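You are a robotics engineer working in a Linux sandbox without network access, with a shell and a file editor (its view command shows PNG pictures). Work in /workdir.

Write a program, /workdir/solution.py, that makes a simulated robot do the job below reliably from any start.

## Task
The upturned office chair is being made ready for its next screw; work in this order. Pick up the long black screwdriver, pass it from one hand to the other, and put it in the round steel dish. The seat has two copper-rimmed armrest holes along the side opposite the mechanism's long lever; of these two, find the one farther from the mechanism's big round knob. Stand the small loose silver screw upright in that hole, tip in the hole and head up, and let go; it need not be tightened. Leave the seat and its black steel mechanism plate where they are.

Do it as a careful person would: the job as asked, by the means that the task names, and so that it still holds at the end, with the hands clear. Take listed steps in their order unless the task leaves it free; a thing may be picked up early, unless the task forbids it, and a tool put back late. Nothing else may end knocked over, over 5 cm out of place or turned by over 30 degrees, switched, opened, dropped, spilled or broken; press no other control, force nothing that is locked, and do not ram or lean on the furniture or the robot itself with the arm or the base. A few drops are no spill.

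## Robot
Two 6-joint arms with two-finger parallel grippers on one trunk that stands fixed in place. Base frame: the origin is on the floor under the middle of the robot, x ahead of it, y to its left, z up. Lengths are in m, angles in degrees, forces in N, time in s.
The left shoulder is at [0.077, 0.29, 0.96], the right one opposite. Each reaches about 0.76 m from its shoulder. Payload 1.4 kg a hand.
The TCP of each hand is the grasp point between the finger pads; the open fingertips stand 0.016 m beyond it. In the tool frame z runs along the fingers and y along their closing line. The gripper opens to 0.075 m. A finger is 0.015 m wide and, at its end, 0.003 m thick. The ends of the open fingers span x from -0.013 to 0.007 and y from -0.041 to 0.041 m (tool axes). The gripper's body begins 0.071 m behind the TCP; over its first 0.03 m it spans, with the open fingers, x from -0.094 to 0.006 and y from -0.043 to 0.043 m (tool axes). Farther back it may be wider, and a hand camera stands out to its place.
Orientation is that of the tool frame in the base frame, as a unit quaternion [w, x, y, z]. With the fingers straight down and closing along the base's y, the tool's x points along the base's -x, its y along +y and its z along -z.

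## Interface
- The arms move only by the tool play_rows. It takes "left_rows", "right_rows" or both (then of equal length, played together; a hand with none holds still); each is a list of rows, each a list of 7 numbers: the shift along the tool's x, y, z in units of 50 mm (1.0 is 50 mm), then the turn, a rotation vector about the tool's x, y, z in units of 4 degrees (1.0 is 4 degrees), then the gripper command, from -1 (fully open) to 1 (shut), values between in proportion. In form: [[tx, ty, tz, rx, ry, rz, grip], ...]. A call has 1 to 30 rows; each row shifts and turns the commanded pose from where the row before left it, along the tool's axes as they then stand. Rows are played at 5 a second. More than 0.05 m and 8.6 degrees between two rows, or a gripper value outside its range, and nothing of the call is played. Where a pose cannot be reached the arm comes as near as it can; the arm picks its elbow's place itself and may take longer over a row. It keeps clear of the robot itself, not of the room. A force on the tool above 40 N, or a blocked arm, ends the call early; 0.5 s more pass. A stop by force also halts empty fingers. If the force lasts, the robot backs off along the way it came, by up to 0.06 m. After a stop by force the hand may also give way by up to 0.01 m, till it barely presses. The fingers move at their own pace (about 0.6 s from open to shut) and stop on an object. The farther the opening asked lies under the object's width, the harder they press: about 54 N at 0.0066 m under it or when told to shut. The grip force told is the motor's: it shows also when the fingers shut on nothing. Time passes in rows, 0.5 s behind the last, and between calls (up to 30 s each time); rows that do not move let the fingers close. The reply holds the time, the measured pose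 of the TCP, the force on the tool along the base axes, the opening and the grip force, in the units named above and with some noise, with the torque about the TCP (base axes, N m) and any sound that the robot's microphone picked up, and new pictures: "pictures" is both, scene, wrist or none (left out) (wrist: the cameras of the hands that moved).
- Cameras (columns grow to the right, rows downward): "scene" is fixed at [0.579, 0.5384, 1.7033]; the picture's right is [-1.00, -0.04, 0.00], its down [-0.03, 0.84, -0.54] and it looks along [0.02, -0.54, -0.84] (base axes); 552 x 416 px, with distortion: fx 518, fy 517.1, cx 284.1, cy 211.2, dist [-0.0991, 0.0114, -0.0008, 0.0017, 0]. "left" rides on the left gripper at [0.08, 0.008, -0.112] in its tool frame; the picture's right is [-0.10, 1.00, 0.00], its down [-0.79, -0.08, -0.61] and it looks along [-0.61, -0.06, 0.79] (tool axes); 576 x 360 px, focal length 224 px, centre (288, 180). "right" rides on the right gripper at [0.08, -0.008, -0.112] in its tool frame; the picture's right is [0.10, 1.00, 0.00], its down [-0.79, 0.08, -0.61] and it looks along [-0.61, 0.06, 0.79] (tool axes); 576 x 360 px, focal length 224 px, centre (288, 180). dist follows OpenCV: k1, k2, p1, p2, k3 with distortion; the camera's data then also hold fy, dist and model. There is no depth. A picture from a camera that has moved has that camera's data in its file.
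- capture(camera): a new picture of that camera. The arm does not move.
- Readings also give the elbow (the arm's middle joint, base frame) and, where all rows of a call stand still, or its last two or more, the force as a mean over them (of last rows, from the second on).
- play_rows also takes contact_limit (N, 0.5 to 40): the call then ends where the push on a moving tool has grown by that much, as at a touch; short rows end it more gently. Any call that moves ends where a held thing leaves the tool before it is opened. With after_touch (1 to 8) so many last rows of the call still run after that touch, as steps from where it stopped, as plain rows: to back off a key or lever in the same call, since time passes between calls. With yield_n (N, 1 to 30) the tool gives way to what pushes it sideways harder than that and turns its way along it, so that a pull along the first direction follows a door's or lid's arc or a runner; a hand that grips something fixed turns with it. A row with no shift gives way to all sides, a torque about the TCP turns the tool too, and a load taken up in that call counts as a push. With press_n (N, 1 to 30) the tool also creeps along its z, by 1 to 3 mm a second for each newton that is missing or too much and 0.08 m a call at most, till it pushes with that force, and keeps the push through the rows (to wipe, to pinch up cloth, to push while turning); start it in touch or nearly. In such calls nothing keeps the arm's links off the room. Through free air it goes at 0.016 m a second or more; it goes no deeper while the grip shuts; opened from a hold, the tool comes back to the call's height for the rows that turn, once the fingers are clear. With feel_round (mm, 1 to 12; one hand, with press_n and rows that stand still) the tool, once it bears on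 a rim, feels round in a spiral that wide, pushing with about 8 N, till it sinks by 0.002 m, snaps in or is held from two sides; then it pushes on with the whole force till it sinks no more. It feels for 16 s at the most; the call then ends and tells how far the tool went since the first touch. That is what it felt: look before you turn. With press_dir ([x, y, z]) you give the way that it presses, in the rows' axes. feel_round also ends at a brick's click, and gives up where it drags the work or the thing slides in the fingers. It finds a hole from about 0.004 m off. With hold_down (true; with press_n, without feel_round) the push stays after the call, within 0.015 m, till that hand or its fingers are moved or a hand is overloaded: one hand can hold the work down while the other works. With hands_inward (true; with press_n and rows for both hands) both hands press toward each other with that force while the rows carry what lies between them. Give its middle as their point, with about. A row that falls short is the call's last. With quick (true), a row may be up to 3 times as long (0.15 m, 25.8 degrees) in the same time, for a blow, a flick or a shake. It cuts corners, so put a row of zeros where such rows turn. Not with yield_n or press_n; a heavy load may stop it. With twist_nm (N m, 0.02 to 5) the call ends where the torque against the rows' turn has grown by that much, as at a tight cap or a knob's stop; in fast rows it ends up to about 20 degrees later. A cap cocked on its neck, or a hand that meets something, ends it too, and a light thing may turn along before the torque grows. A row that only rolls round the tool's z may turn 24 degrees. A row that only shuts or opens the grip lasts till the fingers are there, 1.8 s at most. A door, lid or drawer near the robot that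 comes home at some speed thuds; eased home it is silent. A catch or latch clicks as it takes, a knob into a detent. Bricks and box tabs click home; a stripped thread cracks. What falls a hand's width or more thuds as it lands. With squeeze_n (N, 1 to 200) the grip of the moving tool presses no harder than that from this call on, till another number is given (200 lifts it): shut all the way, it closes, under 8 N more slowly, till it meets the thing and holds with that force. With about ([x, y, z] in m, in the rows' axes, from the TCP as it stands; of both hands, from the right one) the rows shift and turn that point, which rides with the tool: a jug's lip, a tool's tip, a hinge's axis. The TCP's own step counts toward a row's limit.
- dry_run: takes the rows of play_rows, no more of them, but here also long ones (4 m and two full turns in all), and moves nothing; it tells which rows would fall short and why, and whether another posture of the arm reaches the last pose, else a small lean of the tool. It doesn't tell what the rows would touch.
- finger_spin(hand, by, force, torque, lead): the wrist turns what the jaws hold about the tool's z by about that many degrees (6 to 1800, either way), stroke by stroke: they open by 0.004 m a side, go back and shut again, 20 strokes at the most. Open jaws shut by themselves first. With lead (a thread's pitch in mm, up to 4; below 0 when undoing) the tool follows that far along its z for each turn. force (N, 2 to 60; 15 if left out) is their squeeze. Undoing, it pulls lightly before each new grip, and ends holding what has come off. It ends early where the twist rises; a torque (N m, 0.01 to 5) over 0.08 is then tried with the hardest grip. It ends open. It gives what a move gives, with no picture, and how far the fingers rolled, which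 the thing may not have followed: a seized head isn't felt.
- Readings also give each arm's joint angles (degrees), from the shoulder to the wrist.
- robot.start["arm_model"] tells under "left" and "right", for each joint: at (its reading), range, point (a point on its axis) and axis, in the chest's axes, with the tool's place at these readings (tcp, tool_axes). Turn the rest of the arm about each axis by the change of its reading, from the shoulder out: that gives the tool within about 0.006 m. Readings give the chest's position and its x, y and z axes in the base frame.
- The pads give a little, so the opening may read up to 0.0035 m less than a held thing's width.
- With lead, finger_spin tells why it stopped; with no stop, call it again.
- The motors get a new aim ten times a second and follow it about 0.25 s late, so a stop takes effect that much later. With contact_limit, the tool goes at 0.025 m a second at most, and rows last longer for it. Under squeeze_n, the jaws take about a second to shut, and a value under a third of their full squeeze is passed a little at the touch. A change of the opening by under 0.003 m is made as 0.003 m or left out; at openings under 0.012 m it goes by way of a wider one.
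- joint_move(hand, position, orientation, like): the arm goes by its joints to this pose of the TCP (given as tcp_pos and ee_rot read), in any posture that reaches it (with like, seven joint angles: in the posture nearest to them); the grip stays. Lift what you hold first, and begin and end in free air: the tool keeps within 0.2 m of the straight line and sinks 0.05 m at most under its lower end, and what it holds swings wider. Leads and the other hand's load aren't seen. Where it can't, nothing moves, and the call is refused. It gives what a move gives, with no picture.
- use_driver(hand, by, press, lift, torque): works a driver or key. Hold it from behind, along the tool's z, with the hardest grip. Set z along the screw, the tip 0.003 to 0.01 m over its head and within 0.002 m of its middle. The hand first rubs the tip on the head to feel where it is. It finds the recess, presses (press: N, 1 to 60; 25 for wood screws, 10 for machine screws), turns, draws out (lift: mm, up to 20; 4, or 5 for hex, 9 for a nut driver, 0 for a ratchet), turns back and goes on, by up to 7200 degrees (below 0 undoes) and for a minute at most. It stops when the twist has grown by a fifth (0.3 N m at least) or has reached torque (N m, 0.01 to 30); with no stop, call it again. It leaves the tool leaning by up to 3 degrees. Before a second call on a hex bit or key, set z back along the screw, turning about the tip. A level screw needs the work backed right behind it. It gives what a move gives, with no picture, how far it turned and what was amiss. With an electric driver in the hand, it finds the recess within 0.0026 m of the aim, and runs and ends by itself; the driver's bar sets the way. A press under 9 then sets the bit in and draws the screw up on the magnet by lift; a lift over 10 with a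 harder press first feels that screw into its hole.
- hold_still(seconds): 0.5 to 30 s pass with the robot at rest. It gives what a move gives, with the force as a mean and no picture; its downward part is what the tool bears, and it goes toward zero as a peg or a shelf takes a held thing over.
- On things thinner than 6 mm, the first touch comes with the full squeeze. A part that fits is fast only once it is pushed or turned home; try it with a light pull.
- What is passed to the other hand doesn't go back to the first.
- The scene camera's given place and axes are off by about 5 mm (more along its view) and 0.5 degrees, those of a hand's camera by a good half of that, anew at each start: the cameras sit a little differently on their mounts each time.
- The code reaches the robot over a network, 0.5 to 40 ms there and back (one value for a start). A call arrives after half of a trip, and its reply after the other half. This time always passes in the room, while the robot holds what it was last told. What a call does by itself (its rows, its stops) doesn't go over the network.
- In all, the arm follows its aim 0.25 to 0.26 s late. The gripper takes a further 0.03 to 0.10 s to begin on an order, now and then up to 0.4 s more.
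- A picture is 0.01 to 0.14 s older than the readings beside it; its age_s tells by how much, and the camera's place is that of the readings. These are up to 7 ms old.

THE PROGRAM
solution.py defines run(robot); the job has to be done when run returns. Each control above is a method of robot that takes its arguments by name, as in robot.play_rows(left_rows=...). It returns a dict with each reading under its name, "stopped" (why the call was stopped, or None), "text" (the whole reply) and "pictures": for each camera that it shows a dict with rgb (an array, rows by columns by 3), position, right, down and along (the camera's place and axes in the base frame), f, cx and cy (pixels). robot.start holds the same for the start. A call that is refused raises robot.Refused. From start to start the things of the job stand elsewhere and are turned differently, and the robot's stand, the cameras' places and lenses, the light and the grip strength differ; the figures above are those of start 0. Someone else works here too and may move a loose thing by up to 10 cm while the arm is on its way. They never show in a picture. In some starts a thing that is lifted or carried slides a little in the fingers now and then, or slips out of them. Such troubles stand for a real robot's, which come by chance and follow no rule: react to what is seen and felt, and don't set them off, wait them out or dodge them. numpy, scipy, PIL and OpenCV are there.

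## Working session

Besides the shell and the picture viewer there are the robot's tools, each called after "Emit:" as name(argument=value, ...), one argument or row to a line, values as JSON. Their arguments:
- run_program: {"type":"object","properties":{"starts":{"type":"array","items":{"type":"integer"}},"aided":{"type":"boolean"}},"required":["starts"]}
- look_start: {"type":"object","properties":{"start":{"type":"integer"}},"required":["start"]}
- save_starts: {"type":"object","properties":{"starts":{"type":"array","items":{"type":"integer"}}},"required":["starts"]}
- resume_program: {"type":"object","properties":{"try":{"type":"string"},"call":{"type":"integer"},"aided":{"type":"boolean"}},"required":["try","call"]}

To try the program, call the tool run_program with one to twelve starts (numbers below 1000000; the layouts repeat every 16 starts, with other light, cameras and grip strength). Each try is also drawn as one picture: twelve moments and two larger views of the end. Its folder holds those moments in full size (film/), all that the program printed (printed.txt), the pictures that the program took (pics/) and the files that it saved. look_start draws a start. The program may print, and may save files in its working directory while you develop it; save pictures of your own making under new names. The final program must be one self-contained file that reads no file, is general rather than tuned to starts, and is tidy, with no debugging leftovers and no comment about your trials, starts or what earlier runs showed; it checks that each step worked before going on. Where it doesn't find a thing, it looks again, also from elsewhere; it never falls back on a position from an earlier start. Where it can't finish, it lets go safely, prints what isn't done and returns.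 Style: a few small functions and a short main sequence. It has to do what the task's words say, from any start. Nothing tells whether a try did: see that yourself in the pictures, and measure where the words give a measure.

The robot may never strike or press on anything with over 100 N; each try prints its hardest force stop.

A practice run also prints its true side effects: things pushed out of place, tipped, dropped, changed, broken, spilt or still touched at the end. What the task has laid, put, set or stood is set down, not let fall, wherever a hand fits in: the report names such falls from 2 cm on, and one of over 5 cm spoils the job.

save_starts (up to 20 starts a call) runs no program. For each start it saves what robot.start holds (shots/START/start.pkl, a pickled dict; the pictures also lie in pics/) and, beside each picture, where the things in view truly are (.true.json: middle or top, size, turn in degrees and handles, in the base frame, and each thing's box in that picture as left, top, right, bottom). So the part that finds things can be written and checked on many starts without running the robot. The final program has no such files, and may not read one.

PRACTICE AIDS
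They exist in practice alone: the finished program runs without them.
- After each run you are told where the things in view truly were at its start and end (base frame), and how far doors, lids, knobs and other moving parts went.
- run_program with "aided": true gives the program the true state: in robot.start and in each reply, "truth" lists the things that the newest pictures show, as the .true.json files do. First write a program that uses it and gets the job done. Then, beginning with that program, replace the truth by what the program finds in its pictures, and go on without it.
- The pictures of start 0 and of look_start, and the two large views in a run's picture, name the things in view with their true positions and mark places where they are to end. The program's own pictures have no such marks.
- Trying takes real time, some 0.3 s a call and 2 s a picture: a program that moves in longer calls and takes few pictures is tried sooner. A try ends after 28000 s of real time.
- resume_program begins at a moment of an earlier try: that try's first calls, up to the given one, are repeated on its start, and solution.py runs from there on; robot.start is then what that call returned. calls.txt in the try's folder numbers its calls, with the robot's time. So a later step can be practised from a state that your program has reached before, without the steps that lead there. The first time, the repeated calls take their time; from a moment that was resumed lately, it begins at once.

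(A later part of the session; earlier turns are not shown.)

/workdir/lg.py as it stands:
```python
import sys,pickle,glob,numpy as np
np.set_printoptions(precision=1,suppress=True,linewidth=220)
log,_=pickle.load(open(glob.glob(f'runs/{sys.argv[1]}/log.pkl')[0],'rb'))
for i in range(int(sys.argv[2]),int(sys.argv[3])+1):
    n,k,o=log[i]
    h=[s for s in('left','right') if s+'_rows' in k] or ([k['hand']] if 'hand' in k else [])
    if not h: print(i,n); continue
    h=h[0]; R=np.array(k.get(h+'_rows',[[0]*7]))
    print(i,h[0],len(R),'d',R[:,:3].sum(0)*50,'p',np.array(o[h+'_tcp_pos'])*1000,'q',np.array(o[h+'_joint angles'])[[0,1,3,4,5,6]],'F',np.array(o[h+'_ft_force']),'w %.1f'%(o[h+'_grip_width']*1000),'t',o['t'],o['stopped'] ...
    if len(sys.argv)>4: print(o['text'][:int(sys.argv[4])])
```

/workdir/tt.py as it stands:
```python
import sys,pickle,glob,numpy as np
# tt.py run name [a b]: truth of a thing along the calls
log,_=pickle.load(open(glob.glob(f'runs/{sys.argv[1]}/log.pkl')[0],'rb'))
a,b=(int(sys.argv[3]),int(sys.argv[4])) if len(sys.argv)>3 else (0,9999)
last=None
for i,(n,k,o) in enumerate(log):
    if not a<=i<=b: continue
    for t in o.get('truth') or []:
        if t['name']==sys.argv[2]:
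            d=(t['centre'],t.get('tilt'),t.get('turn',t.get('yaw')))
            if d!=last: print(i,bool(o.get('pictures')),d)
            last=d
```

Emit:
run_program(
  starts=[1,2,3,4,5,6,7,8],
  aided=true,
)

```text
start 1: the program ran to its end; ended at 185 s after 102 calls; force stops 0; side effects: none; picture: runs/027_start1/film.png
truly, at the start (base frame, m): black screwdriver middle [0.651, -0.18, 0.831], turned -84.0 degrees; screw dish middle [0.709, 0.132, 0.772], turned 85.0 degrees; loose screw middle [0.573, -0.111, 0.83], turned 112.0 degrees; chair seat middle [0.793, -0.23, 0.788], turned -90.0 degrees; chair mechanism middle [0.786, -0.219, 0.84], turned -90.0 degrees; castor socket middle [0.438, -0.166, 1.229], turned to -0.0 degrees (shut 0.0, open 360.0)
truly, at the end (base frame, m): black screwdriver middle [0.676, 0.137, 0.791], turned -16.0 degrees; screw dish middle [0.709, 0.132, 0.772], turned 85.0 degrees; loose screw middle [0.599, -0.132, 0.826], turned 108.0 degrees; chair seat middle [0.793, -0.23, 0.788], turned -90.0 degrees; chair mechanism middle [0.786, -0.219, 0.84], turned -90.0 degrees; leverless-side knob-end plate screw middle [0.711, -0.324, 0.824], turned 90.0 degrees; tilt tension knob middle [0.783, -0.297, 0.912], turned to 720.0 degrees (shut 0.0, open 1800.0); castor socket middle [0.438, -0.166, 1.229], turned to -0.0 degrees (shut 0.0, open 360.0); tilt housing middle [0.785, -0.238, 0.877], turned to -0.0 degrees (shut 0.0, open 12.0); cream curtain cloth middle [0.813, 0.5, 0.751], its own corners [[0.551, 0.7, 0.714], [0.544, 0.329, 0.744], [1.069, 0.34, 0.751], [1.093, 0.704, 0.75]], 99% lying open; leatherette sheet middle [0.803, 0.324, 0.75], its own corners [[0.532, 0.5, 0.738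], [0.579, 0.132, 0.751], [1.06, 0.142, 0.75], [1.08, 0.52, 0.75]], 100% lying open; leverless-side knobless-end plate screw middle [0.711, -0.114, 0.824], turned 90.0 degrees
truly, parts that move: castor socket turns from 0 (shut) to 360 (open) degrees: -0 at the start, -0 to -0 on the way, -0 at the end; tilt tension knob turns from 0 (shut) to 1800 (open) degrees: 720 at the start, 720 to 720 on the way, 720 at the end; tilt housing turns from 0 (shut) to 12 (open) degrees: -0 at the start, -0 to -0 on the way, -0 at the end; tilt lock slides from 0 (shut) to 12 (open) mm: 0 at the start, 0 to 0 on the way, 0 at the end; gas lift slides from 0 (shut) to 100 (open) mm: 70 at the start, 70 to 70 on the way, 70 at the end; castor socket turns from 0 (shut) to 360 (open) degrees: -0 at the start, -0 to -0 on the way, -0 at the end; star base turns from 0 (shut) to 360 (open) degrees: 40 at the start, 40 to 40 on the way, 40 at the end; castor socket turns from 0 (shut) to 360 (open) degrees: -0 at the start, -0 to -0 on the way, -0 at the end

start 2: the program ran to its end; ended at 194 s after 108 calls; force stops 0; side effects: none; picture: runs/027_start2/film.png
truly, at the start (base frame, m): black screwdriver middle [0.651, -0.23, 0.831], turned -84.0 degrees; screw dish middle [0.726, 0.078, 0.772], turned 82.0 degrees; loose screw middle [0.679, -0.084, 0.83], turned -67.0 degrees; chair seat middle [0.793, -0.28, 0.788], turned -90.0 degrees; chair mechanism middle [0.786, -0.269, 0.84], turned -90.0 degrees; castor socket middle [0.438, -0.216, 1.229], turned to -0.0 degrees (shut 0.0, open 360.0)
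truly, at the end (base frame, m): black screwdriver middle [0.688, 0.091, 0.791], turned -19.0 degrees; screw dish middle [0.726, 0.078, 0.772], turned 82.0 degrees; loose screw middle [0.599, -0.182, 0.826], turned -65.0 degrees; chair seat middle [0.793, -0.28, 0.788], turned -90.0 degrees; chair mechanism middle [0.786, -0.269, 0.84], turned -90.0 degrees; leverless-side knob-end plate screw middle [0.711, -0.374, 0.824], turned 90.0 degrees; castor socket middle [0.438, -0.216, 1.229], turned to -0.0 degrees (shut 0.0, open 360.0); tilt tension knob middle [0.783, -0.347, 0.912], turned to 720.0 degrees (shut 0.0, open 1800.0); tilt housing middle [0.785, -0.288, 0.877], turned to -0.0 degrees (shut 0.0, open 12.0); leverless-side knobless-end plate screw middle [0.711, -0.164, 0.824], turned 90.0 degrees; cream curtain cloth middle [0.813, 0.45, 0.751], its own corners [[0.551, 0.65, 0.714], [0.544, 0.279, 0.744], [1.069, 0.29, 0.751], [1.093, 0.654, 0.75]], 99% lying open; gas lift middle [0.783, -0.261, 1.113], slid to 0.07 (shut 0.0, open 0.1)
truly, parts that move: castor socket turns from 0 (shut) to 360 (open) degrees: -0 at the start, -0 to -0 on the way, -0 at the end; tilt tension knob turns from 0 (shut) to 1800 (open) degrees: 720 at the start, 720 to 720 on the way, 720 at the end; tilt housing turns from 0 (shut) to 12 (open) degrees: -0 at the start, -0 to -0 on the way, -0 at the end; gas lift slides from 0 (shut) to 100 (open) mm: 70 at the start, 70 to 70 on the way, 70 at the end; tilt lock slides from 0 (shut) to 12 (open) mm: 0 at the start, 0 to 0 on the way, 0 at the end; castor socket turns from 0 (shut) to 360 (open) degrees: -0 at the start, -0 to -0 on the way, -0 at the end; star base turns from 0 (shut) to 360 (open) degrees: 40 at the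 start, 40 to 40 on the way, 40 at the end; castor socket turns from 0 (shut) to 360 (open) degrees: -0 at the start, -0 to -0 on the way, -0 at the end

start 3: the program ran to its end; ended at 199 s after 114 calls; force stops 0; side effects: none; picture: runs/027_start3/film.png
truly, at the start (base frame, m): black screwdriver middle [0.651, -0.23, 0.831], turned -84.0 degrees; screw dish middle [0.676, 0.076, 0.772], turned 8.0 degrees; loose screw middle [0.708, -0.069, 0.83], turned -165.0 degrees; chair seat middle [0.793, -0.28, 0.788], turned -90.0 degrees; chair mechanism middle [0.786, -0.269, 0.84], turned -90.0 degrees; castor socket middle [0.438, -0.216, 1.229], turned to -0.0 degrees (shut 0.0, open 360.0)
truly, at the end (base frame, m): black screwdriver middle [0.641, 0.091, 0.791], turned -18.0 degrees; screw dish middle [0.677, 0.075, 0.772], turned 7.0 degrees; loose screw middle [0.599, -0.182, 0.826], turned 175.0 degrees; chair seat middle [0.793, -0.28, 0.788], turned -90.0 degrees; chair mechanism middle [0.786, -0.269, 0.84], turned -90.0 degrees; leverless-side knob-end plate screw middle [0.711, -0.374, 0.824], turned 90.0 degrees; castor socket middle [0.438, -0.216, 1.229], turned to -0.0 degrees (shut 0.0, open 360.0); tilt tension knob middle [0.783, -0.347, 0.912], turned to 720.0 degrees (shut 0.0, open 1800.0); tilt housing middle [0.785, -0.288, 0.877], turned to -0.0 degrees (shut 0.0, open 12.0); leverless-side knobless-end plate screw middle [0.711, -0.164, 0.824], turned 90.0 degrees; cream curtain cloth middle [0.813, 0.45, 0.751], its own corners [[0.551, 0.65, 0.714], [0.544, 0.279, 0.744], [1.069, 0.29, 0.751], [1.093, 0.654, 0.75]], 99% lying open; gas lift middle [0.783, -0.261, 1.113], slid to 0.07 (shut 0.0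, open 0.1)
truly, parts that move: castor socket turns from 0 (shut) to 360 (open) degrees: -0 at the start, -0 to -0 on the way, -0 at the end; tilt tension knob turns from 0 (shut) to 1800 (open) degrees: 720 at the start, 720 to 720 on the way, 720 at the end; tilt housing turns from 0 (shut) to 12 (open) degrees: -0 at the start, -0 to -0 on the way, -0 at the end; gas lift slides from 0 (shut) to 100 (open) mm: 70 at the start, 70 to 70 on the way, 70 at the end; tilt lock slides from 0 (shut) to 12 (open) mm: 0 at the start, 0 to 0 on the way, 0 at the end; castor socket turns from 0 (shut) to 360 (open) degrees: -0 at the start, -0 to -0 on the way, -0 at the end; castor socket turns from 0 (shut) to 360 (open) degrees: -0 at the start, -0 to -0 on the way, -0 at the end; star base turns from 0 (shut) to 360 (open) degrees: 40 at the start, 40 to 40 on the way, 40 at the end

start 4: the program ran to its end; ended at 184 s after 100 calls; force stops 0; side effects: none; picture: runs/027_start4/film.png
truly, at the start (base frame, m): black screwdriver middle [0.601, -0.08, 0.831], turned -84.0 degrees; screw dish middle [0.636, 0.219, 0.772], turned 1.0 degrees; loose screw middle [0.535, 0.015, 0.83], turned 164.0 degrees; chair seat middle [0.743, -0.13, 0.788], turned -90.0 degrees; chair mechanism middle [0.736, -0.119, 0.84], turned -90.0 degrees; castor socket middle [0.388, -0.066, 1.229], turned to -0.0 degrees (shut 0.0, open 360.0); castor socket middle [0.583, -0.425, 1.229], turned to -0.0 degrees (shut 0.0, open 360.0); leverless-side knobless-end plate screw middle [0.661, -0.014, 0.824], turned 90.0 degrees; castor socket middle [0.67, 0.231, 1.229], turned to -0.0 degrees (shut 0.0, open 360.0)
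truly, at the end (base frame, m): black screwdriver middle [0.605, 0.228, 0.79], turned -7.0 degrees; screw dish middle [0.637, 0.219, 0.772], turned -1.0 degrees; loose screw middle [0.55, -0.032, 0.826], turned 161.0 degrees; chair seat middle [0.743, -0.13, 0.788], turned -90.0 degrees; chair mechanism middle [0.736, -0.119, 0.84], turned -90.0 degrees; castor socket middle [0.583, -0.425, 1.229], turned to -0.0 degrees (shut 0.0, open 360.0); leverless-side knob-end plate screw middle [0.661, -0.224, 0.824], turned 90.0 degrees; leatherette sheet middle [0.753, 0.424, 0.75], its own corners [[0.481, 0.6, 0.738], [0.529, 0.232, 0.751], [1.01, 0.242, 0.75], [1.03, 0.62, 0.75]], 100% lying open; tilt tension knob middle [0.733, -0.197, 0.912], turned to 720.0 degrees (shut 0.0, open 1800.0); cream curtain cloth middle [0.763, 0.6, 0.751], its own corners [[0.5, 0.8, 0.714], [0.494, 0.429, 0.744], [1.019, 0.44, 0.751], [1.043, 0.804, 0.75]], 99% lying open; tilt housing middle [0.735, -0.138, 0.877], turned to -0.0 degrees (shut 0.0, open 12.0); castor socket middle [0.67, 0.231, 1.229], turned to -0.0 degrees (shut 0.0, open 360.0)
truly, parts that move: castor socket turns from 0 (shut) to 360 (open) degrees: -0 at the start, -0 to -0 on the way, -0 at the end; castor socket turns from 0 (shut) to 360 (open) degrees: -0 at the start, -0 to -0 on the way, -0 at the end; castor socket turns from 0 (shut) to 360 (open) degrees: -0 at the start, -0 to -0 on the way, -0 at the end; tilt tension knob turns from 0 (shut) to 1800 (open) degrees: 720 at the start, 720 to 720 on the way, 720 at the end; tilt housing turns from 0 (shut) to 12 (open) degrees: -0 at the start, -0 to -0 on the way, -0 at the end; tilt lock slides from 0 (shut) to 12 (open) mm: 0 at the start, 0 to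 0 on the way, 0 at the end; gas lift slides from 0 (shut) to 100 (open) mm: 70 at the start, 70 to 70 on the way, 70 at the end; star base turns from 0 (shut) to 360 (open) degrees: 40 at the start, 40 to 40 on the way, 40 at the end

start 5: the program ran to its end; ended at 373 s after 190 calls; force stops 0; side effects: none; picture: runs/027_start5/film.png
truly, at the start (base frame, m): black screwdriver middle [0.701, -0.18, 0.831], turned -84.0 degrees; screw dish middle [0.752, 0.136, 0.772], turned 179.0 degrees; loose screw middle [0.707, -0.003, 0.83], turned -147.0 degrees; chair seat middle [0.843, -0.23, 0.788], turned -90.0 degrees; chair mechanism middle [0.836, -0.219, 0.84], turned -90.0 degrees; castor socket middle [0.488, -0.166, 1.229], turned to -0.0 degrees (shut 0.0, open 360.0)
truly, at the end (base frame, m): black screwdriver middle [0.722, 0.15, 0.79], turned -8.0 degrees; screw dish middle [0.752, 0.136, 0.772], turned 179.0 degrees; loose screw middle [0.658, -0.137, 0.825], turned -171.0 degrees; leverless-side knobless-end armrest nut middle [0.649, -0.132, 0.819], turned -90.0 degrees; chair seat middle [0.843, -0.23, 0.788], turned -90.0 degrees; chair mechanism middle [0.836, -0.219, 0.84], turned -90.0 degrees; leverless-side knobless-end plate screw middle [0.761, -0.114, 0.824], turned 90.0 degrees; tilt housing middle [0.835, -0.238, 0.877], turned to -0.0 degrees (shut 0.0, open 12.0); leverless-side knob-end plate screw middle [0.761, -0.324, 0.824], turned 90.0 degrees; tilt tension knob middle [0.833, -0.297, 0.912], turned to 720.0 degrees (shut 0.0, open 1800.0); tilt lock middle [0.886, -0.212, 0.852], slid to 0.0 (shut 0.0, open 0.012); lever-side knobless-end plate screw middle [0.911, -0.114, 0.818], turned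 -91.0 degrees; gas lift middle [0.833, -0.211, 1.113], slid to 0.0699 (shut 0.0, open 0.1); star base middle [0.833, -0.211, 1.191], turned to 40.0 degrees (shut 0.0, open 360.0); castor socket middle [0.488, -0.166, 1.229], turned to -0.0 degrees (shut 0.0, open 360.0); height lever middle [1.057, -0.238, 0.852], turned to -0.0 degrees (shut 0.0, open 7.0)
truly, parts that move: castor socket turns from 0 (shut) to 360 (open) degrees: -0 at the start, -0 to -0 on the way, -0 at the end; tilt tension knob turns from 0 (shut) to 1800 (open) degrees: 720 at the start, 720 to 720 on the way, 720 at the end; tilt housing turns from 0 (shut) to 12 (open) degrees: -0 at the start, -0 to -0 on the way, -0 at the end; castor socket turns from 0 (shut) to 360 (open) degrees: -0 at the start, -0 to -0 on the way, -0 at the end; gas lift slides from 0 (shut) to 100 (open) mm: 70 at the start, 69.9 to 70 on the way, 69.9 at the end; tilt lock slides from 0 (shut) to 12 (open) mm: 0 at the start, 0 to 0 on the way, 0 at the end; castor socket turns from 0 (shut) to 360 (open) degrees: -0 at the start, -0 to -0 on the way, -0 at the end; star base turns from 0 (shut) to 360 (open) degrees: 40 at the start, 40 to 40 on the way, 40 at the end
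STOP call 173 play_rows stopped in row 3 (left hand): the held thing left the tool; the commanded pose is now the measured one
Not done: the screw is no longer where it was

start 6: the program ran to its end; ended at 190 s after 109 calls; force stops 0; side effects: none; picture: runs/027_start6/film.png
truly, at the start (base frame, m): black screwdriver middle [0.601, -0.28, 0.831], turned -84.0 degrees; screw dish middle [0.65, 0.02, 0.772], turned -90.0 degrees; loose screw middle [0.639, -0.135, 0.83], turned -2.0 degrees; chair seat middle [0.743, -0.33, 0.788], turned -90.0 degrees; chair mechanism middle [0.736, -0.319, 0.84], turned -90.0 degrees; castor socket middle [0.388, -0.266, 1.229], turned to -0.0 degrees (shut 0.0, open 360.0)
truly, at the end (base frame, m): black screwdriver middle [0.618, 0.035, 0.791], turned -25.0 degrees; screw dish middle [0.65, 0.02, 0.771], turned -90.0 degrees; loose screw middle [0.549, -0.232, 0.826], turned -7.0 degrees; chair seat middle [0.743, -0.33, 0.788], turned -90.0 degrees; chair mechanism middle [0.736, -0.319, 0.84], turned -90.0 degrees; leverless-side knob-end plate screw middle [0.661, -0.424, 0.824], turned 90.0 degrees; tilt tension knob middle [0.733, -0.397, 0.912], turned to 720.0 degrees (shut 0.0, open 1800.0); tilt housing middle [0.735, -0.338, 0.877], turned to -0.0 degrees (shut 0.0, open 12.0); castor socket middle [0.388, -0.266, 1.229], turned to -0.0 degrees (shut 0.0, open 360.0); leverless-side knobless-end plate screw middle [0.661, -0.214, 0.824], turned 90.0 degrees; cream curtain cloth middle [0.763, 0.4, 0.751], its own corners [[0.501, 0.6, 0.714], [0.494, 0.229, 0.744], [1.019, 0.24, 0.751], [1.043, 0.604, 0.75]], 99% lying open; gas lift middle [0.733, -0.311, 1.113], slid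 to 0.07 (shut 0.0, open 0.1); tilt lock middle [0.786, -0.312, 0.852], slid to 0.0 (shut 0.0, open 0.012); lever-side knob-end plate screw middle [0.811, -0.424, 0.818], turned -91.0 degrees; leatherette sheet middle [0.753, 0.224, 0.75], its own corners [[0.482, 0.4, 0.738], [0.529, 0.032, 0.751], [1.01, 0.042, 0.75], [1.03, 0.42, 0.75]], 100% lying open; star base middle [0.733, -0.311, 1.191], turned to 40.0 degrees (shut 0.0, open 360.0)
truly, parts that move: castor socket turns from 0 (shut) to 360 (open) degrees: -0 at the start, -0 to -0 on the way, -0 at the end; tilt tension knob turns from 0 (shut) to 1800 (open) degrees: 720 at the start, 720 to 720 on the way, 720 at the end; tilt housing turns from 0 (shut) to 12 (open) degrees: -0 at the start, -0 to -0 on the way, -0 at the end; gas lift slides from 0 (shut) to 100 (open) mm: 70 at the start, 70 to 70 on the way, 70 at the end; tilt lock slides from 0 (shut) to 12 (open) mm: 0 at the start, 0 to 0 on the way, 0 at the end; star base turns from 0 (shut) to 360 (open) degrees: 40 at the start, 40 to 40 on the way, 40 at the end; castor socket turns from 0 (shut) to 360 (open) degrees: -0 at the start, -0 to -0 on the way, -0 at the end; castor socket turns from 0 (shut) to 360 (open) degrees: -0 at the start, -0 to -0 on the way, -0 at the end

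start 7: the program ran to its end; ended at 186 s after 105 calls; force stops 0; side effects: none; picture: runs/027_start7/film.png
truly, at the start (base frame, m): black screwdriver middle [0.601, -0.23, 0.831], turned -84.0 degrees; screw dish middle [0.65, 0.07, 0.772], turned -90.0 degrees; loose screw middle [0.66, -0.079, 0.83], turned -141.0 degrees; chair seat middle [0.743, -0.28, 0.788], turned -90.0 degrees; chair mechanism middle [0.736, -0.269, 0.84], turned -90.0 degrees; castor socket middle [0.388, -0.216, 1.229], turned to -0.0 degrees (shut 0.0, open 360.0); castor socket middle [0.583, -0.575, 1.229], turned to -0.0 degrees (shut 0.0, open 360.0)
truly, at the end (base frame, m): black screwdriver middle [0.617, 0.085, 0.791], turned -22.0 degrees; screw dish middle [0.651, 0.07, 0.772], turned -91.0 degrees; loose screw middle [0.549, -0.182, 0.826], turned -149.0 degrees; chair seat middle [0.743, -0.28, 0.788], turned -90.0 degrees; chair mechanism middle [0.736, -0.269, 0.84], turned -90.0 degrees; leverless-side knob-end plate screw middle [0.661, -0.374, 0.824], turned 90.0 degrees; tilt tension knob middle [0.733, -0.347, 0.912], turned to 720.0 degrees (shut 0.0, open 1800.0); tilt housing middle [0.735, -0.288, 0.877], turned to -0.0 degrees (shut 0.0, open 12.0); castor socket middle [0.583, -0.575, 1.229], turned to -0.0 degrees (shut 0.0, open 360.0); castor socket middle [0.388, -0.216, 1.229], turned to -0.0 degrees (shut 0.0, open 360.0); leverless-side knobless-end plate screw middle [0.661, -0.164, 0.824], turned 90.0 degrees; cream curtain cloth middle [0.763, 0.45, 0.751], its own corners [[0.501, 0.65, 0.714], [0.494, 0.279, 0.744], [1.019, 0.29, 0.751], [1.043, 0.655, 0.75]], 99% lying open; gas lift middle [0.733, -0.261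, 1.113], slid to 0.07 (shut 0.0, open 0.1); leatherette sheet middle [0.753, 0.274, 0.75], its own corners [[0.481, 0.45, 0.738], [0.529, 0.082, 0.751], [1.01, 0.092, 0.75], [1.03, 0.47, 0.75]], 100% lying open; tilt lock middle [0.786, -0.262, 0.852], slid to 0.0 (shut 0.0, open 0.012); star base middle [0.733, -0.261, 1.191], turned to 40.0 degrees (shut 0.0, open 360.0)
truly, parts that move: castor socket turns from 0 (shut) to 360 (open) degrees: -0 at the start, -0 to -0 on the way, -0 at the end; castor socket turns from 0 (shut) to 360 (open) degrees: -0 at the start, -0 to -0 on the way, -0 at the end; tilt tension knob turns from 0 (shut) to 1800 (open) degrees: 720 at the start, 720 to 720 on the way, 720 at the end; tilt housing turns from 0 (shut) to 12 (open) degrees: -0 at the start, -0 to -0 on the way, -0 at the end; gas lift slides from 0 (shut) to 100 (open) mm: 70 at the start, 70 to 70 on the way, 70 at the end; tilt lock slides from 0 (shut) to 12 (open) mm: 0 at the start, 0 to 0 on the way, 0 at the end; star base turns from 0 (shut) to 360 (open) degrees: 40 at the start, 40 to 40 on the way, 40 at the end; castor socket turns from 0 (shut) to 360 (open) degrees: -0 at the start, -0 to -0 on the way, -0 at the end
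/workdir/sol.py:1242: RuntimeWarning: invalid value encountered in arccos
  note("stands %.2f" % fit, "lean %.0f" % (np.arccos(screw[2, 0]) / DEG), (carry(screw, X * FLANGE_AT) - hole) / MM, check("loose screw", carry(screw, X * 0.0103)))  # DEV

start 8: the program ran to its end; ended at 199 s after 114 calls; force stops 0; side effects: none; picture: runs/027_start8/film.png
truly, at the start (base frame, m): black screwdriver middle [0.601, -0.13, 0.831], turned -84.0 degrees; screw dish middle [0.598, 0.183, 0.772], turned -172.0 degrees; loose screw middle [0.695, 0.016, 0.83], turned 56.0 degrees; chair seat middle [0.743, -0.18, 0.788], turned -90.0 degrees; chair mechanism middle [0.736, -0.169, 0.84], turned -90.0 degrees; castor socket middle [0.583, -0.475, 1.229], turned to -0.0 degrees (shut 0.0, open 360.0)
truly, at the end (base frame, m): black screwdriver middle [0.566, 0.186, 0.79], turned -13.0 degrees; screw dish middle [0.598, 0.183, 0.772], turned -172.0 degrees; loose screw middle [0.549, -0.082, 0.826], turned 62.0 degrees; chair seat middle [0.743, -0.18, 0.788], turned -90.0 degrees; chair mechanism middle [0.736, -0.169, 0.84], turned -90.0 degrees; leverless-side knob-end plate screw middle [0.661, -0.274, 0.824], turned 90.0 degrees; castor socket middle [0.583, -0.475, 1.229], turned to -0.0 degrees (shut 0.0, open 360.0); tilt tension knob middle [0.733, -0.247, 0.912], turned to 720.0 degrees (shut 0.0, open 1800.0); leatherette sheet middle [0.753, 0.374, 0.75], its own corners [[0.482, 0.55, 0.738], [0.529, 0.182, 0.75], [1.01, 0.192, 0.75], [1.03, 0.57, 0.75]], 100% lying open; cream curtain cloth middle [0.763, 0.55, 0.751], its own corners [[0.501, 0.75, 0.714], [0.494, 0.379, 0.744], [1.019, 0.39, 0.751], [1.043, 0.754, 0.75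]], 99% lying open; tilt housing middle [0.735, -0.188, 0.877], turned to -0.0 degrees (shut 0.0, open 12.0); lever-side knob-end plate screw middle [0.811, -0.274, 0.818], turned -91.0 degrees
truly, parts that move: castor socket turns from 0 (shut) to 360 (open) degrees: -0 at the start, -0 to -0 on the way, -0 at the end; tilt tension knob turns from 0 (shut) to 1800 (open) degrees: 720 at the start, 720 to 720 on the way, 720 at the end; tilt housing turns from 0 (shut) to 12 (open) degrees: -0 at the start, -0 to -0 on the way, -0 at the end; tilt lock slides from 0 (shut) to 12 (open) mm: 0 at the start, 0 to 0 on the way, 0 at the end; gas lift slides from 0 (shut) to 100 (open) mm: 70 at the start, 70 to 70 on the way, 70 at the end; castor socket turns from 0 (shut) to 360 (open) degrees: -0 at the start, -0 to -0 on the way, -0 at the end; star base turns from 0 (shut) to 360 (open) degrees: 40 at the start, 40 to 40 on the way, 40 at the end; castor socket turns from 0 (shut) to 360 (open) degrees: -0 at the start, -0 to -0 on the way, -0 at the end
```

```bash
cd /workdir; cat runs/027_start5/notes.txt; for s in 1 2 3 4 6 7 8; do echo "== $s"; grep -E "driver [0-9]|screw [0-9]|gauged|dish|laid|held|rim|in \[|missed|lean [0-9]*\.|stands|FAILED|SHORT|TIGHT|refit|width" runs/027_start$s/notes.txt | cut -c1-150 | sed 's/ tilt.*//' | tr '\n' '|' | cut -c1-1500; echo; done
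```

```text
[2] right mount [-5.3 -1.2 -2.1] [0.97, 0.95]
[4] left mount [-2.9 -0.8  4.8] [0.99, 0.97]
[5] dish 0.83 err [ 1.8 -2.   0. ] tilt 1
[10] driver 2.10 [0.72, 0.73, 0.65] err [-1.5  2.7 -0.2] tilt 5
[10] screw 1.62 1.67 1.47 [7, 7] err [ -13.3 -106.5   -5. ] tilt 0
[12] pick spin -32 lean 5 merit -1.35
[14] refit 0.70 err [-0.1 -0.8 -0.2] tilt 5
[16] refit 0.64 err [ 0.2 -2.7 -0.2] tilt 5
[20] gripped 0.033 off [1.4 0.8 0.7] elbow 56
[22] in hand [54.3  0.  -9.5]
[23] dish 0.83 err [ 1.7 -1.9  0. ] tilt 1
[23] handover [-0.151, 0.17, 0.06] [140.   0. -66.  -1.] [-0.5]
[27] gauged 0.62 6 [49.8  0.  -9.8] err [-1.8  0.5 -0.1] tilt 31
[29] for taker 0.57 elbow 74 err [-2.2  0.8 -0.3] tilt 31
[31] for taker 0.72 elbow 76 err [-2.4  0.4 -0. ] tilt 31
[37] taker width 0.005 [-0.6 -0.1  0.3]
[43] gauged 0.37 6 [158.4   0.    2.3] err [-2.8  1.6 -0.1] tilt 28
[44] dish 0.82 err [0.9 2.9 0. ] tilt 1
[48] gauged 0.43 0 [161.   0.   4.] err [-2.3  2.1  2. ] tilt 29
[48] dish 0.62 err [3.8 3.9 0. ] tilt 1
[57] laid 0.73 err [-0.7 -1.  -0. ] tilt 8
[62] screw 1.05 1.59 1.12 [11, 7] err [ 0.  -0.4 -0. ] tilt 77
[64] left merit -14.12 tilt 60
[64] right merit -20.59 tilt 70
[65] SHORT None ['row 22 (row 22: joint 6 at its end (1 is at the shoulder); short by 0.006 m and 1.0 degrees)']
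[66] refit 0.39 6 err [ 1.6  0.8 -0. ] tilt 77
[66] FAILED the screw is no longer where it was
[79] screw 1.22 1.86 1.00 [9, 9] err [ 1.1  2.  -0. ] tilt 77
[81] left merit -6.63 tilt 62
[81] right merit -100.26 tilt 54
[81] FAILED the left hand cannot reach where it has to go
[94] screw 0.99 1.87 1.09 [10, 7] err [ 0.5  1.3 -0. ] tilt 77
[96] left merit -6.49 tilt 62
[96] right merit -99.87 tilt 68
[98] refit 0.46 6 err [ 2.5  2.  -0. ] tilt 77
[98] FAILED the screw is no longer where it was
[111] screw 1.21 1.60 1.02 [9, 9] err [ 2.4  1.9 -0. ] tilt 77
[113] left merit -9.10 tilt 62
[113] right merit -100.22 tilt 54
[115] refit 0.77 7 err [ 1.9  0.6 -0. ] tilt 77
[117] refit 0.63 7 err [ 2.1 -0.  -0.1] tilt 77
[123] gripped 0.0112 off [ 0.9 -1.3  0.3] elbow 39
[127] held 0.65 [14.5  2.5 23.5] [ 0.  -0.3 -8. ]
[129] over 6 err [ 1.2 -0.8 -0.6] tilt 11
[131] over 3 err [-0.1 -1.   0. ] tilt 11
[138] rim -0.9
[173] SHORT stopped in row 3 (left hand): the held thing left the tool; the commanded pose is now the measured one []
[173] FAILED the screw slipped out of the left hand
[186] screw 1.02 1.36 1.42 [11, 8] err [-7.6  8.7 -0.3] tilt 74
[188] left merit -1.10 tilt 68
[188] right merit -0.02 tilt 50
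[190] refit 0.26 8 err [-9.8  6.9 -0.3] tilt 74
[190] FAILED the screw is no longer where it was
== 1
[5] dish 0.84 err [ 2.1 -3.8  0. ]|[10] driver 2.15 [0.82, 0.72, 0.61] err [-0.5  1.8 -0.2]|[10] screw 1.77 1.53 1.72 [10, 9] err [-0.8 -0.4  0.3]|[14] refit 0.69 err [-1.1  2.7 -0.2]|[16] refit 0.61 err [-0.4  0.6 -0.2]|[23] dish 0.82 err [ 2.4 -3.6  0. ]|[27] gauged 0.58 5 [ 51.    0.  -12.3] err [-0.   3.1 -1.6]|[34] taker width 0.0051 [-0.  -0.1  1.8]|[40] gauged 0.31 5 [159.    0.    2.9] err [-0.1  0.6 -3.5]|[41] dish 0.87 err [0.1 1.7 0. ]|[45] gauged 0.40 0 [158.    0.    7.8] err [-1.6  0.7  1.7]|[45] dish 0.62 err [-0.1 -2.9  0. ]|[54] laid 0.69 err [-3.3  1.2 -0.2]|[59] screw 1.94 1.57 1.21 [10, 11] err [ 1.3 -0.7  0.3]|[63] refit 0.98 6 err [ 0.  -1.4  0.3]|[65] refit 0.95 6 err [-0.2 -1.1  0.2]|[73] held 0.67 [12.8  0.6 20.7] [-0.   0.1 -4.1]|[85] rim -0.7|[92] in [-0.3  0.3 -5.4] [-1.1 -0.1 -5.5]|[92] lean 0.5 err [-0.4 -0.4 -1.2]|[100] stands 2.87 lean 0 [-0.8 -0.6 12.1] err [-0.1 -0.6 -0.2]|

== 2
[5] dish 0.89 err [ 2.8 -1.6  0. ]|[10] driver 2.18 [0.73, 0.77, 0.68] err [-1.1  1.8 -0.2]|[10] screw 2.56 1.80 1.41 [9, 9] err [-0.3 -0.5  0.3]|[14] refit 0.67 err [-0.9  2.2 -0.2]|[16] refit 0.66 err [-0.2 -0.6 -0.2]|[23] dish 0.89 err [ 2.6 -1.7  0. ]|[27] gauged 0.62 6 [ 49.9   0.  -11.8] err [-0.5 -0.9  0. ]|[37] taker width 0.0047 [ 0.1  1.  -0.1]|[43] gauged 0.38 8 [163.7   0.    5.7] err [ 2.1 -3.6  1.8]|[44] dish 0.86 err [-1.1 -0.2  0. ]|[48] gauged 0.43 0 [160.2   0.    4.6] err [0.5 0.6 2.6]|[48] dish 0.70 err [-2.3  1.5  0. ]|[55] laid 0.81 err [ 2.5 -1.1  0.5]|[60] screw 2.59 1.73 1.26 [13, 11] err [ 0.7 -0.3  0.3]|[64] refit 0.97 5 err [-0.4 -1.2  0.3]|[66] refit 0.93 4 err [-0.5 -1.3  0.1]|[74] held 0.59 [13.7 -0.  20.3] [-0.  -1.9  2.4]|[86] rim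 -1.0|[98] in [ 0.5  0.5 -1.4] [-1.2 -0.1 -5.7] [-2.  -0.2 -6. ]|[98] lean 0.1 err [-1.2 -0.6 -1.7]|[106] stands 2.87 lean 2 [-0.3  1.3 12.1] err [ 0.4  1.1 -0.2]|

== 3
[5] dish 0.89 err [ 2.1 -1.7  0. ]|[10] driver 2.09 [0.82, 0.67, 0.6] err [-1.8  5.5 -0.2]|[10] screw 2.54 1.56 1.47 [8, 9] err [ 0.3 -0.6  0.3]|[14] refit 0.73 err [-0.3  1.4 -0.2]|[16] refit 0.63 err [ 1.1 -1.5 -0.2]|[25] dish 0.88 err [ 3.6 -0.8  0. ]|[29] gauged 0.55 9 [50.5  0.  -8.9] err [-4.6 -0.7 -0.8]|[36] taker width 0.0048 [-3.4 -1.3  0.9]|[42] gauged 0.31 5 [158.8   0.    5.3] err [ 1.2 -0.9  4.5]|[43] dish 0.89 err [0.7 2.4 0. ]|[47] gauged 0.35 3 [160.9   0.    9.2] err [ 3.8 -1.2  6.1]|[47] dish 0.83 err [-0.2  1.7  0. ]|[57] laid 0.77 err [-2.3 -0.7  0.4]|[62] screw 2.37 1.41 1.13 [9, 9] err [ 0.2 -0.   0.3]|[66] refit 0.97 5 err [ 0.9 -0.7  0.3]|[72] refit 0.94 4 err [ 0.7 -1.2  0. ]|[86] held 0.67 [11.3  0.4 19.4] [ 0.   0.  -2.9]|[97] rim -1.0|[104] in [ 0.5  0.1 -6.1] [ 0.4 -0.6 -6.2]|[104] lean 0.9 err [ 1.4 -0.4 -1.9]|[112] stands 2.62 lean 1 [-1.   0.7 12.1] err [-0.2  0.7 -0.2]|

== 4
[5] dish 0.90 err [2.4 2.5 0. ]|[10] driver 2.31 [0.74, 0.87, 0.69] err [-0.7  2.  -0.2]|[10] screw 2.45 1.53 1.16 [11, 5] err [ 0.3 -0.3  0.3]|[14] refit 0.73 err [-0.8  0.2 -0.2]|[16] refit 0.65 err [-1.1  0.2 -0.2]|[23] dish 0.88 err [2.4 2.6 0. ]|[26] gauged 0.51 5 [48.7  0.  -7.3] err [-1.2  2.3 -0.3]|[34] taker width 0.0047 [-2.9  0.5 -0.1]|[40] gauged 0.30 5 [158.1   0.    2.5] err [-1.6  2.  -2.3]|[41] dish 0.87 err [0.2 1.8 0. ]|[45] gauged 0.39 0 [157.5   0.    7.1] err [-3.   1.5  2.6]|[45] dish 0.55 err [-0.4  1.7  0. ]|[53] laid 0.72 err [-4.   0.5  0.4]|[58] screw 2.33 1.69 1.14 [14, 8] err [ 1.  -0.5  0.3]|[62] refit 1.00 7 err [ 0.4 -0.7  0.3]|[64] refit 0.98 6 err [ 0.5 -0.8  0.3]|[72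] held 0.65 [ 9.5  0.5 20.1] [-0.  -0.5 -3.1]|[83] rim -1.1|[90] in [ 0.5  0.2 -5.5] [-0.5  0.1 -5.8]|[90] lean 0.3 err [-0.8 -0.2 -1.5]|[98] stands 2.82 lean 0 [ 0.3  0.1 12.1] err [ 0.   0.1 -0.2]|

== 6
[5] dish 0.84 err [ 0.4 -0.6  0. ]|[10] driver 2.30 [0.82, 0.71, 0.77] err [-0.7  2.8 -0.2]|[10] screw 2.54 1.47 1.19 [11, 8] err [ 0.5 -1.   0.3]|[14] refit 0.78 err [-1.3  0.3 -0.2]|[17] refit 0.67 err [ 0.3 -3.3 -0.2]|[24] dish 0.83 err [ 0.5 -0.6  0. ]|[28] gauged 0.63 5 [49.7  0.  -7.2] err [-0.6  0.  -0.1]|[37] taker width 0.005 [-0.7 -1.1  0.3]|[43] gauged 0.41 7 [158.1   0.    3. ] err [-1.3  2.1  0.7]|[44] dish 0.83 err [ 0.4 -1.   0. ]|[48] gauged 0.38 3 [159.2   0.    2.8] err [-1.2  0.9  0.3]|[48] dish 0.79 err [ 0.3 -0.9  0. ]|[57] laid 0.82 err [ 2.2 -0.9  0.6]|[62] screw 2.57 1.33 0.89 [11, 9] err [ 0.1 -0.2  0.3]|[66] refit 0.98 5 err [ 0.2 -1.   0.3]|[68] refit 0.96 4 err [ 0.2 -1.   0.1]|[78] held 0.67 [ 7.4 -0.  20.6] [ 0.   0.  -1.2]|[90] rim -1.0|[99] in [-0.  -0.9 -5.6] [-0.3 -0.3 -5.7]|[99] lean 0.5 err [ 0.5 -0.3 -1.4]|[107] stands 2.63 lean 4 [-1.4 -0.9 12.1] err [-0.4 -0.7 -0.2]|

== 7
[5] dish 0.88 err [3.2 3.6 0. ]|[10] driver 1.98 [0.68, 0.72, 0.59] err [-0.4  3.1 -0.2]|[10] screw 2.33 1.60 1.40 [12, 9] err [-0.1 -1.1  0.3]|[14] refit 0.73 err [-0.1 -0.2 -0.2]|[16] refit 0.65 err [ 0.6 -1.6 -0.2]|[23] dish 0.87 err [3.3 3.7 0. ]|[27] gauged 0.65 6 [50.8  0.  -6.7] err [ 1.4 -0.8 -1.6]|[35] taker width 0.005 [-0.2 -0.2 -0.4]|[41] gauged 0.34 7 [158.2   0.    0.5] err [-1.   0.6 -5.1]|[42] dish 0.85 err [3.4 3.6 0. ]|[46] gauged 0.38 0 [161.7   0.    6.3] err [1.8 1.4 0.8]|[46] dish 0.77 err [3.3 3.7 0. ]|[54] laid 0.72 err [-2.3  2.1  1.4]|[59] screw 2.43 1.67 1.18 [12, 10] err [-0.3 -0.9  0.3]|[63] refit 0.99 5 err [-0.1 -1.2  0.3]|[66] refit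 0.96 5 err [ 0.1 -1.2  0.3]|[79] held 0.60 [ 8.5  0.3 19.2] [ 0.  -0.4 -1.5]|[89] rim -0.9|[95] in [ 0.  -0.1 -5.4] [-0.4  0.3 -5.6]|[95] lean 0.5 err [ 0.3  0.1 -1.3]|[103] stands 2.81 lean nan [-0.5  0.2 12.1] err [ 0.2  0.2 -0.2]|

== 8
[5] dish 0.89 err [-0.6 -0.6  0. ]|[10] driver 2.33 [0.81, 0.84, 0.68] err [-0.7  3.3 -0.2]|[10] screw 2.15 1.71 1.38 [8, 8] err [ 1.6 -0.9  0.3]|[14] refit 0.74 err [-0.1  0.3 -0.2]|[16] refit 0.65 err [ 0.2 -0.9 -0.2]|[25] dish 0.89 err [-0.7 -0.6  0. ]|[30] gauged 0.60 3 [ 50.7   0.  -10.7] err [ 1.   1.5 -1.7]|[40] taker width 0.0049 [-0.1 -0.6  0.9]|[46] gauged 0.39 6 [156.1   0.    2.6] err [-1.7  2.2 -2.1]|[47] dish 0.92 err [ 5.6 -1.1  0. ]|[51] gauged 0.42 3 [153.9   0.   -0.3] err [-5.   2.8 -1.4]|[51] dish 0.83 err [ 1.3 -0.1  0. ]|[60] laid 0.63 err [-1.7  0.7  1.1]|[65] screw 2.20 1.60 1.18 [12, 8] err [-1.2 -0.5  0.3]|[69] refit 0.90 6 err [ 0.5 -0.2  0.3]|[71] refit 0.91 5 err [ 0.2 -0.5  0.4]|[79] held 0.64 [16.3 -0.5 17.8] [ 0.   1.2 -0.8]|[91] rim -1.4|[104] in [ 0.6 -0.1 -1.1] [-1.   0.2 -5.9] [-1.6 -1.  -6.3]|[104] lean 0.6 err [-1.1  0.2 -2. ]|[112] stands 2.51 lean 2 [ 1.  -1.  12.1] err [ 1.5 -0.8 -0.2]|
```

```bash
cd /workdir && python3 tt.py 027_start5 "loose screw"; python3 lg.py 027_start5 22 42 | cut -c1-170
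```

```text
0 True ([0.707, -0.003, 0.83], 0, -147.0)
45 False ([0.708, 0.012, 0.825], 77, -173.0)
122 False ([0.71, 0.012, 0.825], 77, -167.0)
123 False ([0.711, 0.012, 0.825], 77, -168.0)
124 False ([0.711, 0.011, 0.826], 77, -168.0)
125 False ([0.709, 0.012, 0.858], 77, -167.0)
126 False ([0.648, -0.128, 0.865], 11, 160.0)
128 False ([0.648, -0.13, 0.855], 11, 159.0)
130 False ([0.648, -0.131, 0.835], 11, 159.0)
132 False ([0.648, -0.131, 0.836], 11, 159.0)
133 False ([0.65, -0.133, 0.838], 10, 160.0)
134 False ([0.652, -0.128, 0.831], 11, 160.0)
135 False ([0.653, -0.128, 0.831], 11, 160.0)
136 False ([0.653, -0.128, 0.831], 13, 160.0)
137 False ([0.653, -0.127, 0.831], 14, 160.0)
138 False ([0.654, -0.129, 0.831], 22, 160.0)
139 False ([0.656, -0.129, 0.831], 22, 160.0)
140 False ([0.657, -0.129, 0.831], 22, 160.0)
141 False ([0.656, -0.129, 0.835], 22, 160.0)
142 False ([0.652, -0.13, 0.831], 24, 160.0)
143 False ([0.648, -0.129, 0.832], 25, 160.0)
144 False ([0.649, -0.13, 0.834], 25, 160.0)
145 False ([0.649, -0.13, 0.835], 25, 160.0)
147 False ([0.649, -0.13, 0.83], 27, 160.0)
148 False ([0.65, -0.131, 0.832], 27, 160.0)
149 False ([0.649, -0.131, 0.833], 27, 160.0)
150 False ([0.651, -0.132, 0.837], 27, 160.0)
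151 False ([0.649, -0.13, 0.833], 27, 160.0)
152 False ([0.649, -0.131, 0.836], 27, 160.0)
153 False ([0.651, -0.131, 0.836], 27, 160.0)
154 False ([0.65, -0.13, 0.835], 27, 160.0)
155 False ([0.651, -0.131, 0.839], 27, 160.0)
156 False ([0.653, -0.133, 0.83], 28, 160.0)
157 False ([0.653, -0.133, 0.831], 28, 160.0)
158 False ([0.652, -0.133, 0.83], 28, 160.0)
159 False ([0.653, -0.133, 0.831], 28, 160.0)
160 False ([0.653, -0.133, 0.836], 28, 160.0)
161 False ([0.649, -0.13, 0.83], 29, 160.0)
162 False ([0.649, -0.13, 0.83], 30, 160.0)
163 False ([0.646, -0.128, 0.83], 31, 160.0)
164 False ([0.646, -0.128, 0.832], 31, 160.0)
165 False ([0.647, -0.129, 0.83], 31, 160.0)
166 False ([0.649, -0.13, 0.83], 41, 162.0)
167 False ([0.649, -0.131, 0.83], 41, 161.0)
168 False ([0.649, -0.131, 0.83], 42, 162.0)
169 False ([0.649, -0.131, 0.834], 42, 161.0)
170 False ([0.647, -0.13, 0.835], 43, 162.0)
171 False ([0.648, -0.13, 0.829], 43, 162.0)
172 False ([0.647, -0.129, 0.829], 44, 162.0)
173 False ([0.658, -0.137, 0.825], 74, -171.0)
22 r 5 d [ -5.5  33.9 -40.3] p [ 699.9 -224.7  909. ] q [ 4.5 56.1 49.3 35.7 96.6 88.4] F [12.7  1.7 -0.2] w 33.0 t 51.3 
23 capture
24 r 13 d [147.8  -9.3   5.5] p [680.4 -78.8 904.4] q [  8.5  59.3  69.5 -16.   56.8  75.2] F [1.8 0.6 0.5] w 32.8 t 56.4 
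25 r 3 d [-1.6 17.1 -2.8] p [680.8 -78.6 912.6] q [  8.4  59.   68.4 -14.9  55.8  75.2] F [-6.6 -0.6 -0.7] w 32.8 t 57.5 
26 r 1 d [0. 0. 0.] p [680.9 -78.6 912.6] q [  8.4  59.   68.4 -14.9  55.8  75.2] F [-6.6 -0.7 -0.3] w 32.8 t 58.3 
27 capture
28 l 21 d [ -84.7 -408.4  194.3] p [593.2  24.8 940.8] q [24.2 39.7 74.1 13.5 76.3 -8.7] F [-6.7  3.5 -0.9] w 40.0 t 63.5 
29 l 1 d [0. 0. 0.] p [593.2  24.8 940.8] q [24.2 39.7 74.1 13.5 76.3 -8.7] F [-5.5  2.7 -1.2] w 40.0 t 64.2 
30 l 4 d [32.7 -1.8 36.2] p [598.9  14.4 897.9] q [24.9 44.4 76.2  6.6 76.8 -8.4] F [0.5 0.6 2.3] w 40.0 t 65.8 
31 l 1 d [0. 0. 0.] p [598.8  14.4 897.8] q [24.9 44.4 76.2  6.6 76.8 -8.4] F [0.5 0.3 2.7] w 40.0 t 66.5 
32 l 3 d [-3.3 -0.3 23.4] p [612.8   1.3 882.2] q [25.8 49.9 69.8  7.6 78.4 -7.4] F [-5.2  3.1 -0.1] w 40.0 t 67.8 
33 l 3 d [-10.4   4.2  -6.3] p [615.2   1.9 888.4] q [25.7 49.9 68.5  8.7 78.3 -7.1] F [-4.   2.6 -0.7] w 40.0 t 69.0 
34 l 3 d [2.4 0.7 0.9] p [616.3   2.5 888.8] q [25.6 49.9 68.5  8.5 78.5 -7. ] F [ 2.8 -1.   1. ] w 40.0 t 70.1 
35 l 3 d [ 2.7 -1.7  0.8] p [614.9   1.9 885.9] q [25.7 49.9 69.1  8.  78.5 -7. ] F [ 2.  -1.1  1.4] w 40.0 t 71.2 
36 l 4 d [0. 0. 0.] p [614.9   2.  885.8] q [25.7 49.9 69.1  8.  78.4 -7. ] F [ 1.1 -0.7  0.7] w 5.0 t 72.9 
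37 l 4 d [0. 0. 0.] p [614.9   2.  885.8] q [25.7 49.9 69.1  8.  78.4 -7. ] F [ 1.4 -0.9  0.7] w 5.0 t 74.2 
38 r 2 d [ 2.6 -7.1  1.4] p [681.1 -77.  912.9] q [  8.5  59.2  68.1 -14.9  55.8  75.4] F [ 2.3  0.5 -0.7] w 32.8 t 75.1 
39 r 4 d [0. 0. 0.] p [680.9 -77.1 912.8] q [  8.5  59.1  68.2 -14.9  55.8  75.4] F [-0.5  0.3 -0.8] w 63.0 t 76.7 
40 r 5 d [ -1.9  28.3 -51.4] p [ 653.6 -104.5  946.6] q [  6.   48.5  79.1 -13.3  54.   74.2] F [ 6.2  1.2 -0.7] w 63.0 t 78.2 
41 r 21 d [-151.4 -251.4 -310.8] p [ 418.6 -467.4  961.9] q [-26.9  -9.2 152.5 -39.9  86.2   2.4] F [ 2.6 -1.4 -0.2] w 63.0 t 83.2 
42 l 1 d [0. 0. 0.] p [613.    2.8 882.9] q [25.7 49.9 69.4  8.1 78.5 -7. ] F [1.2 0.1 0.6] w 4.8 t 83.9 
```

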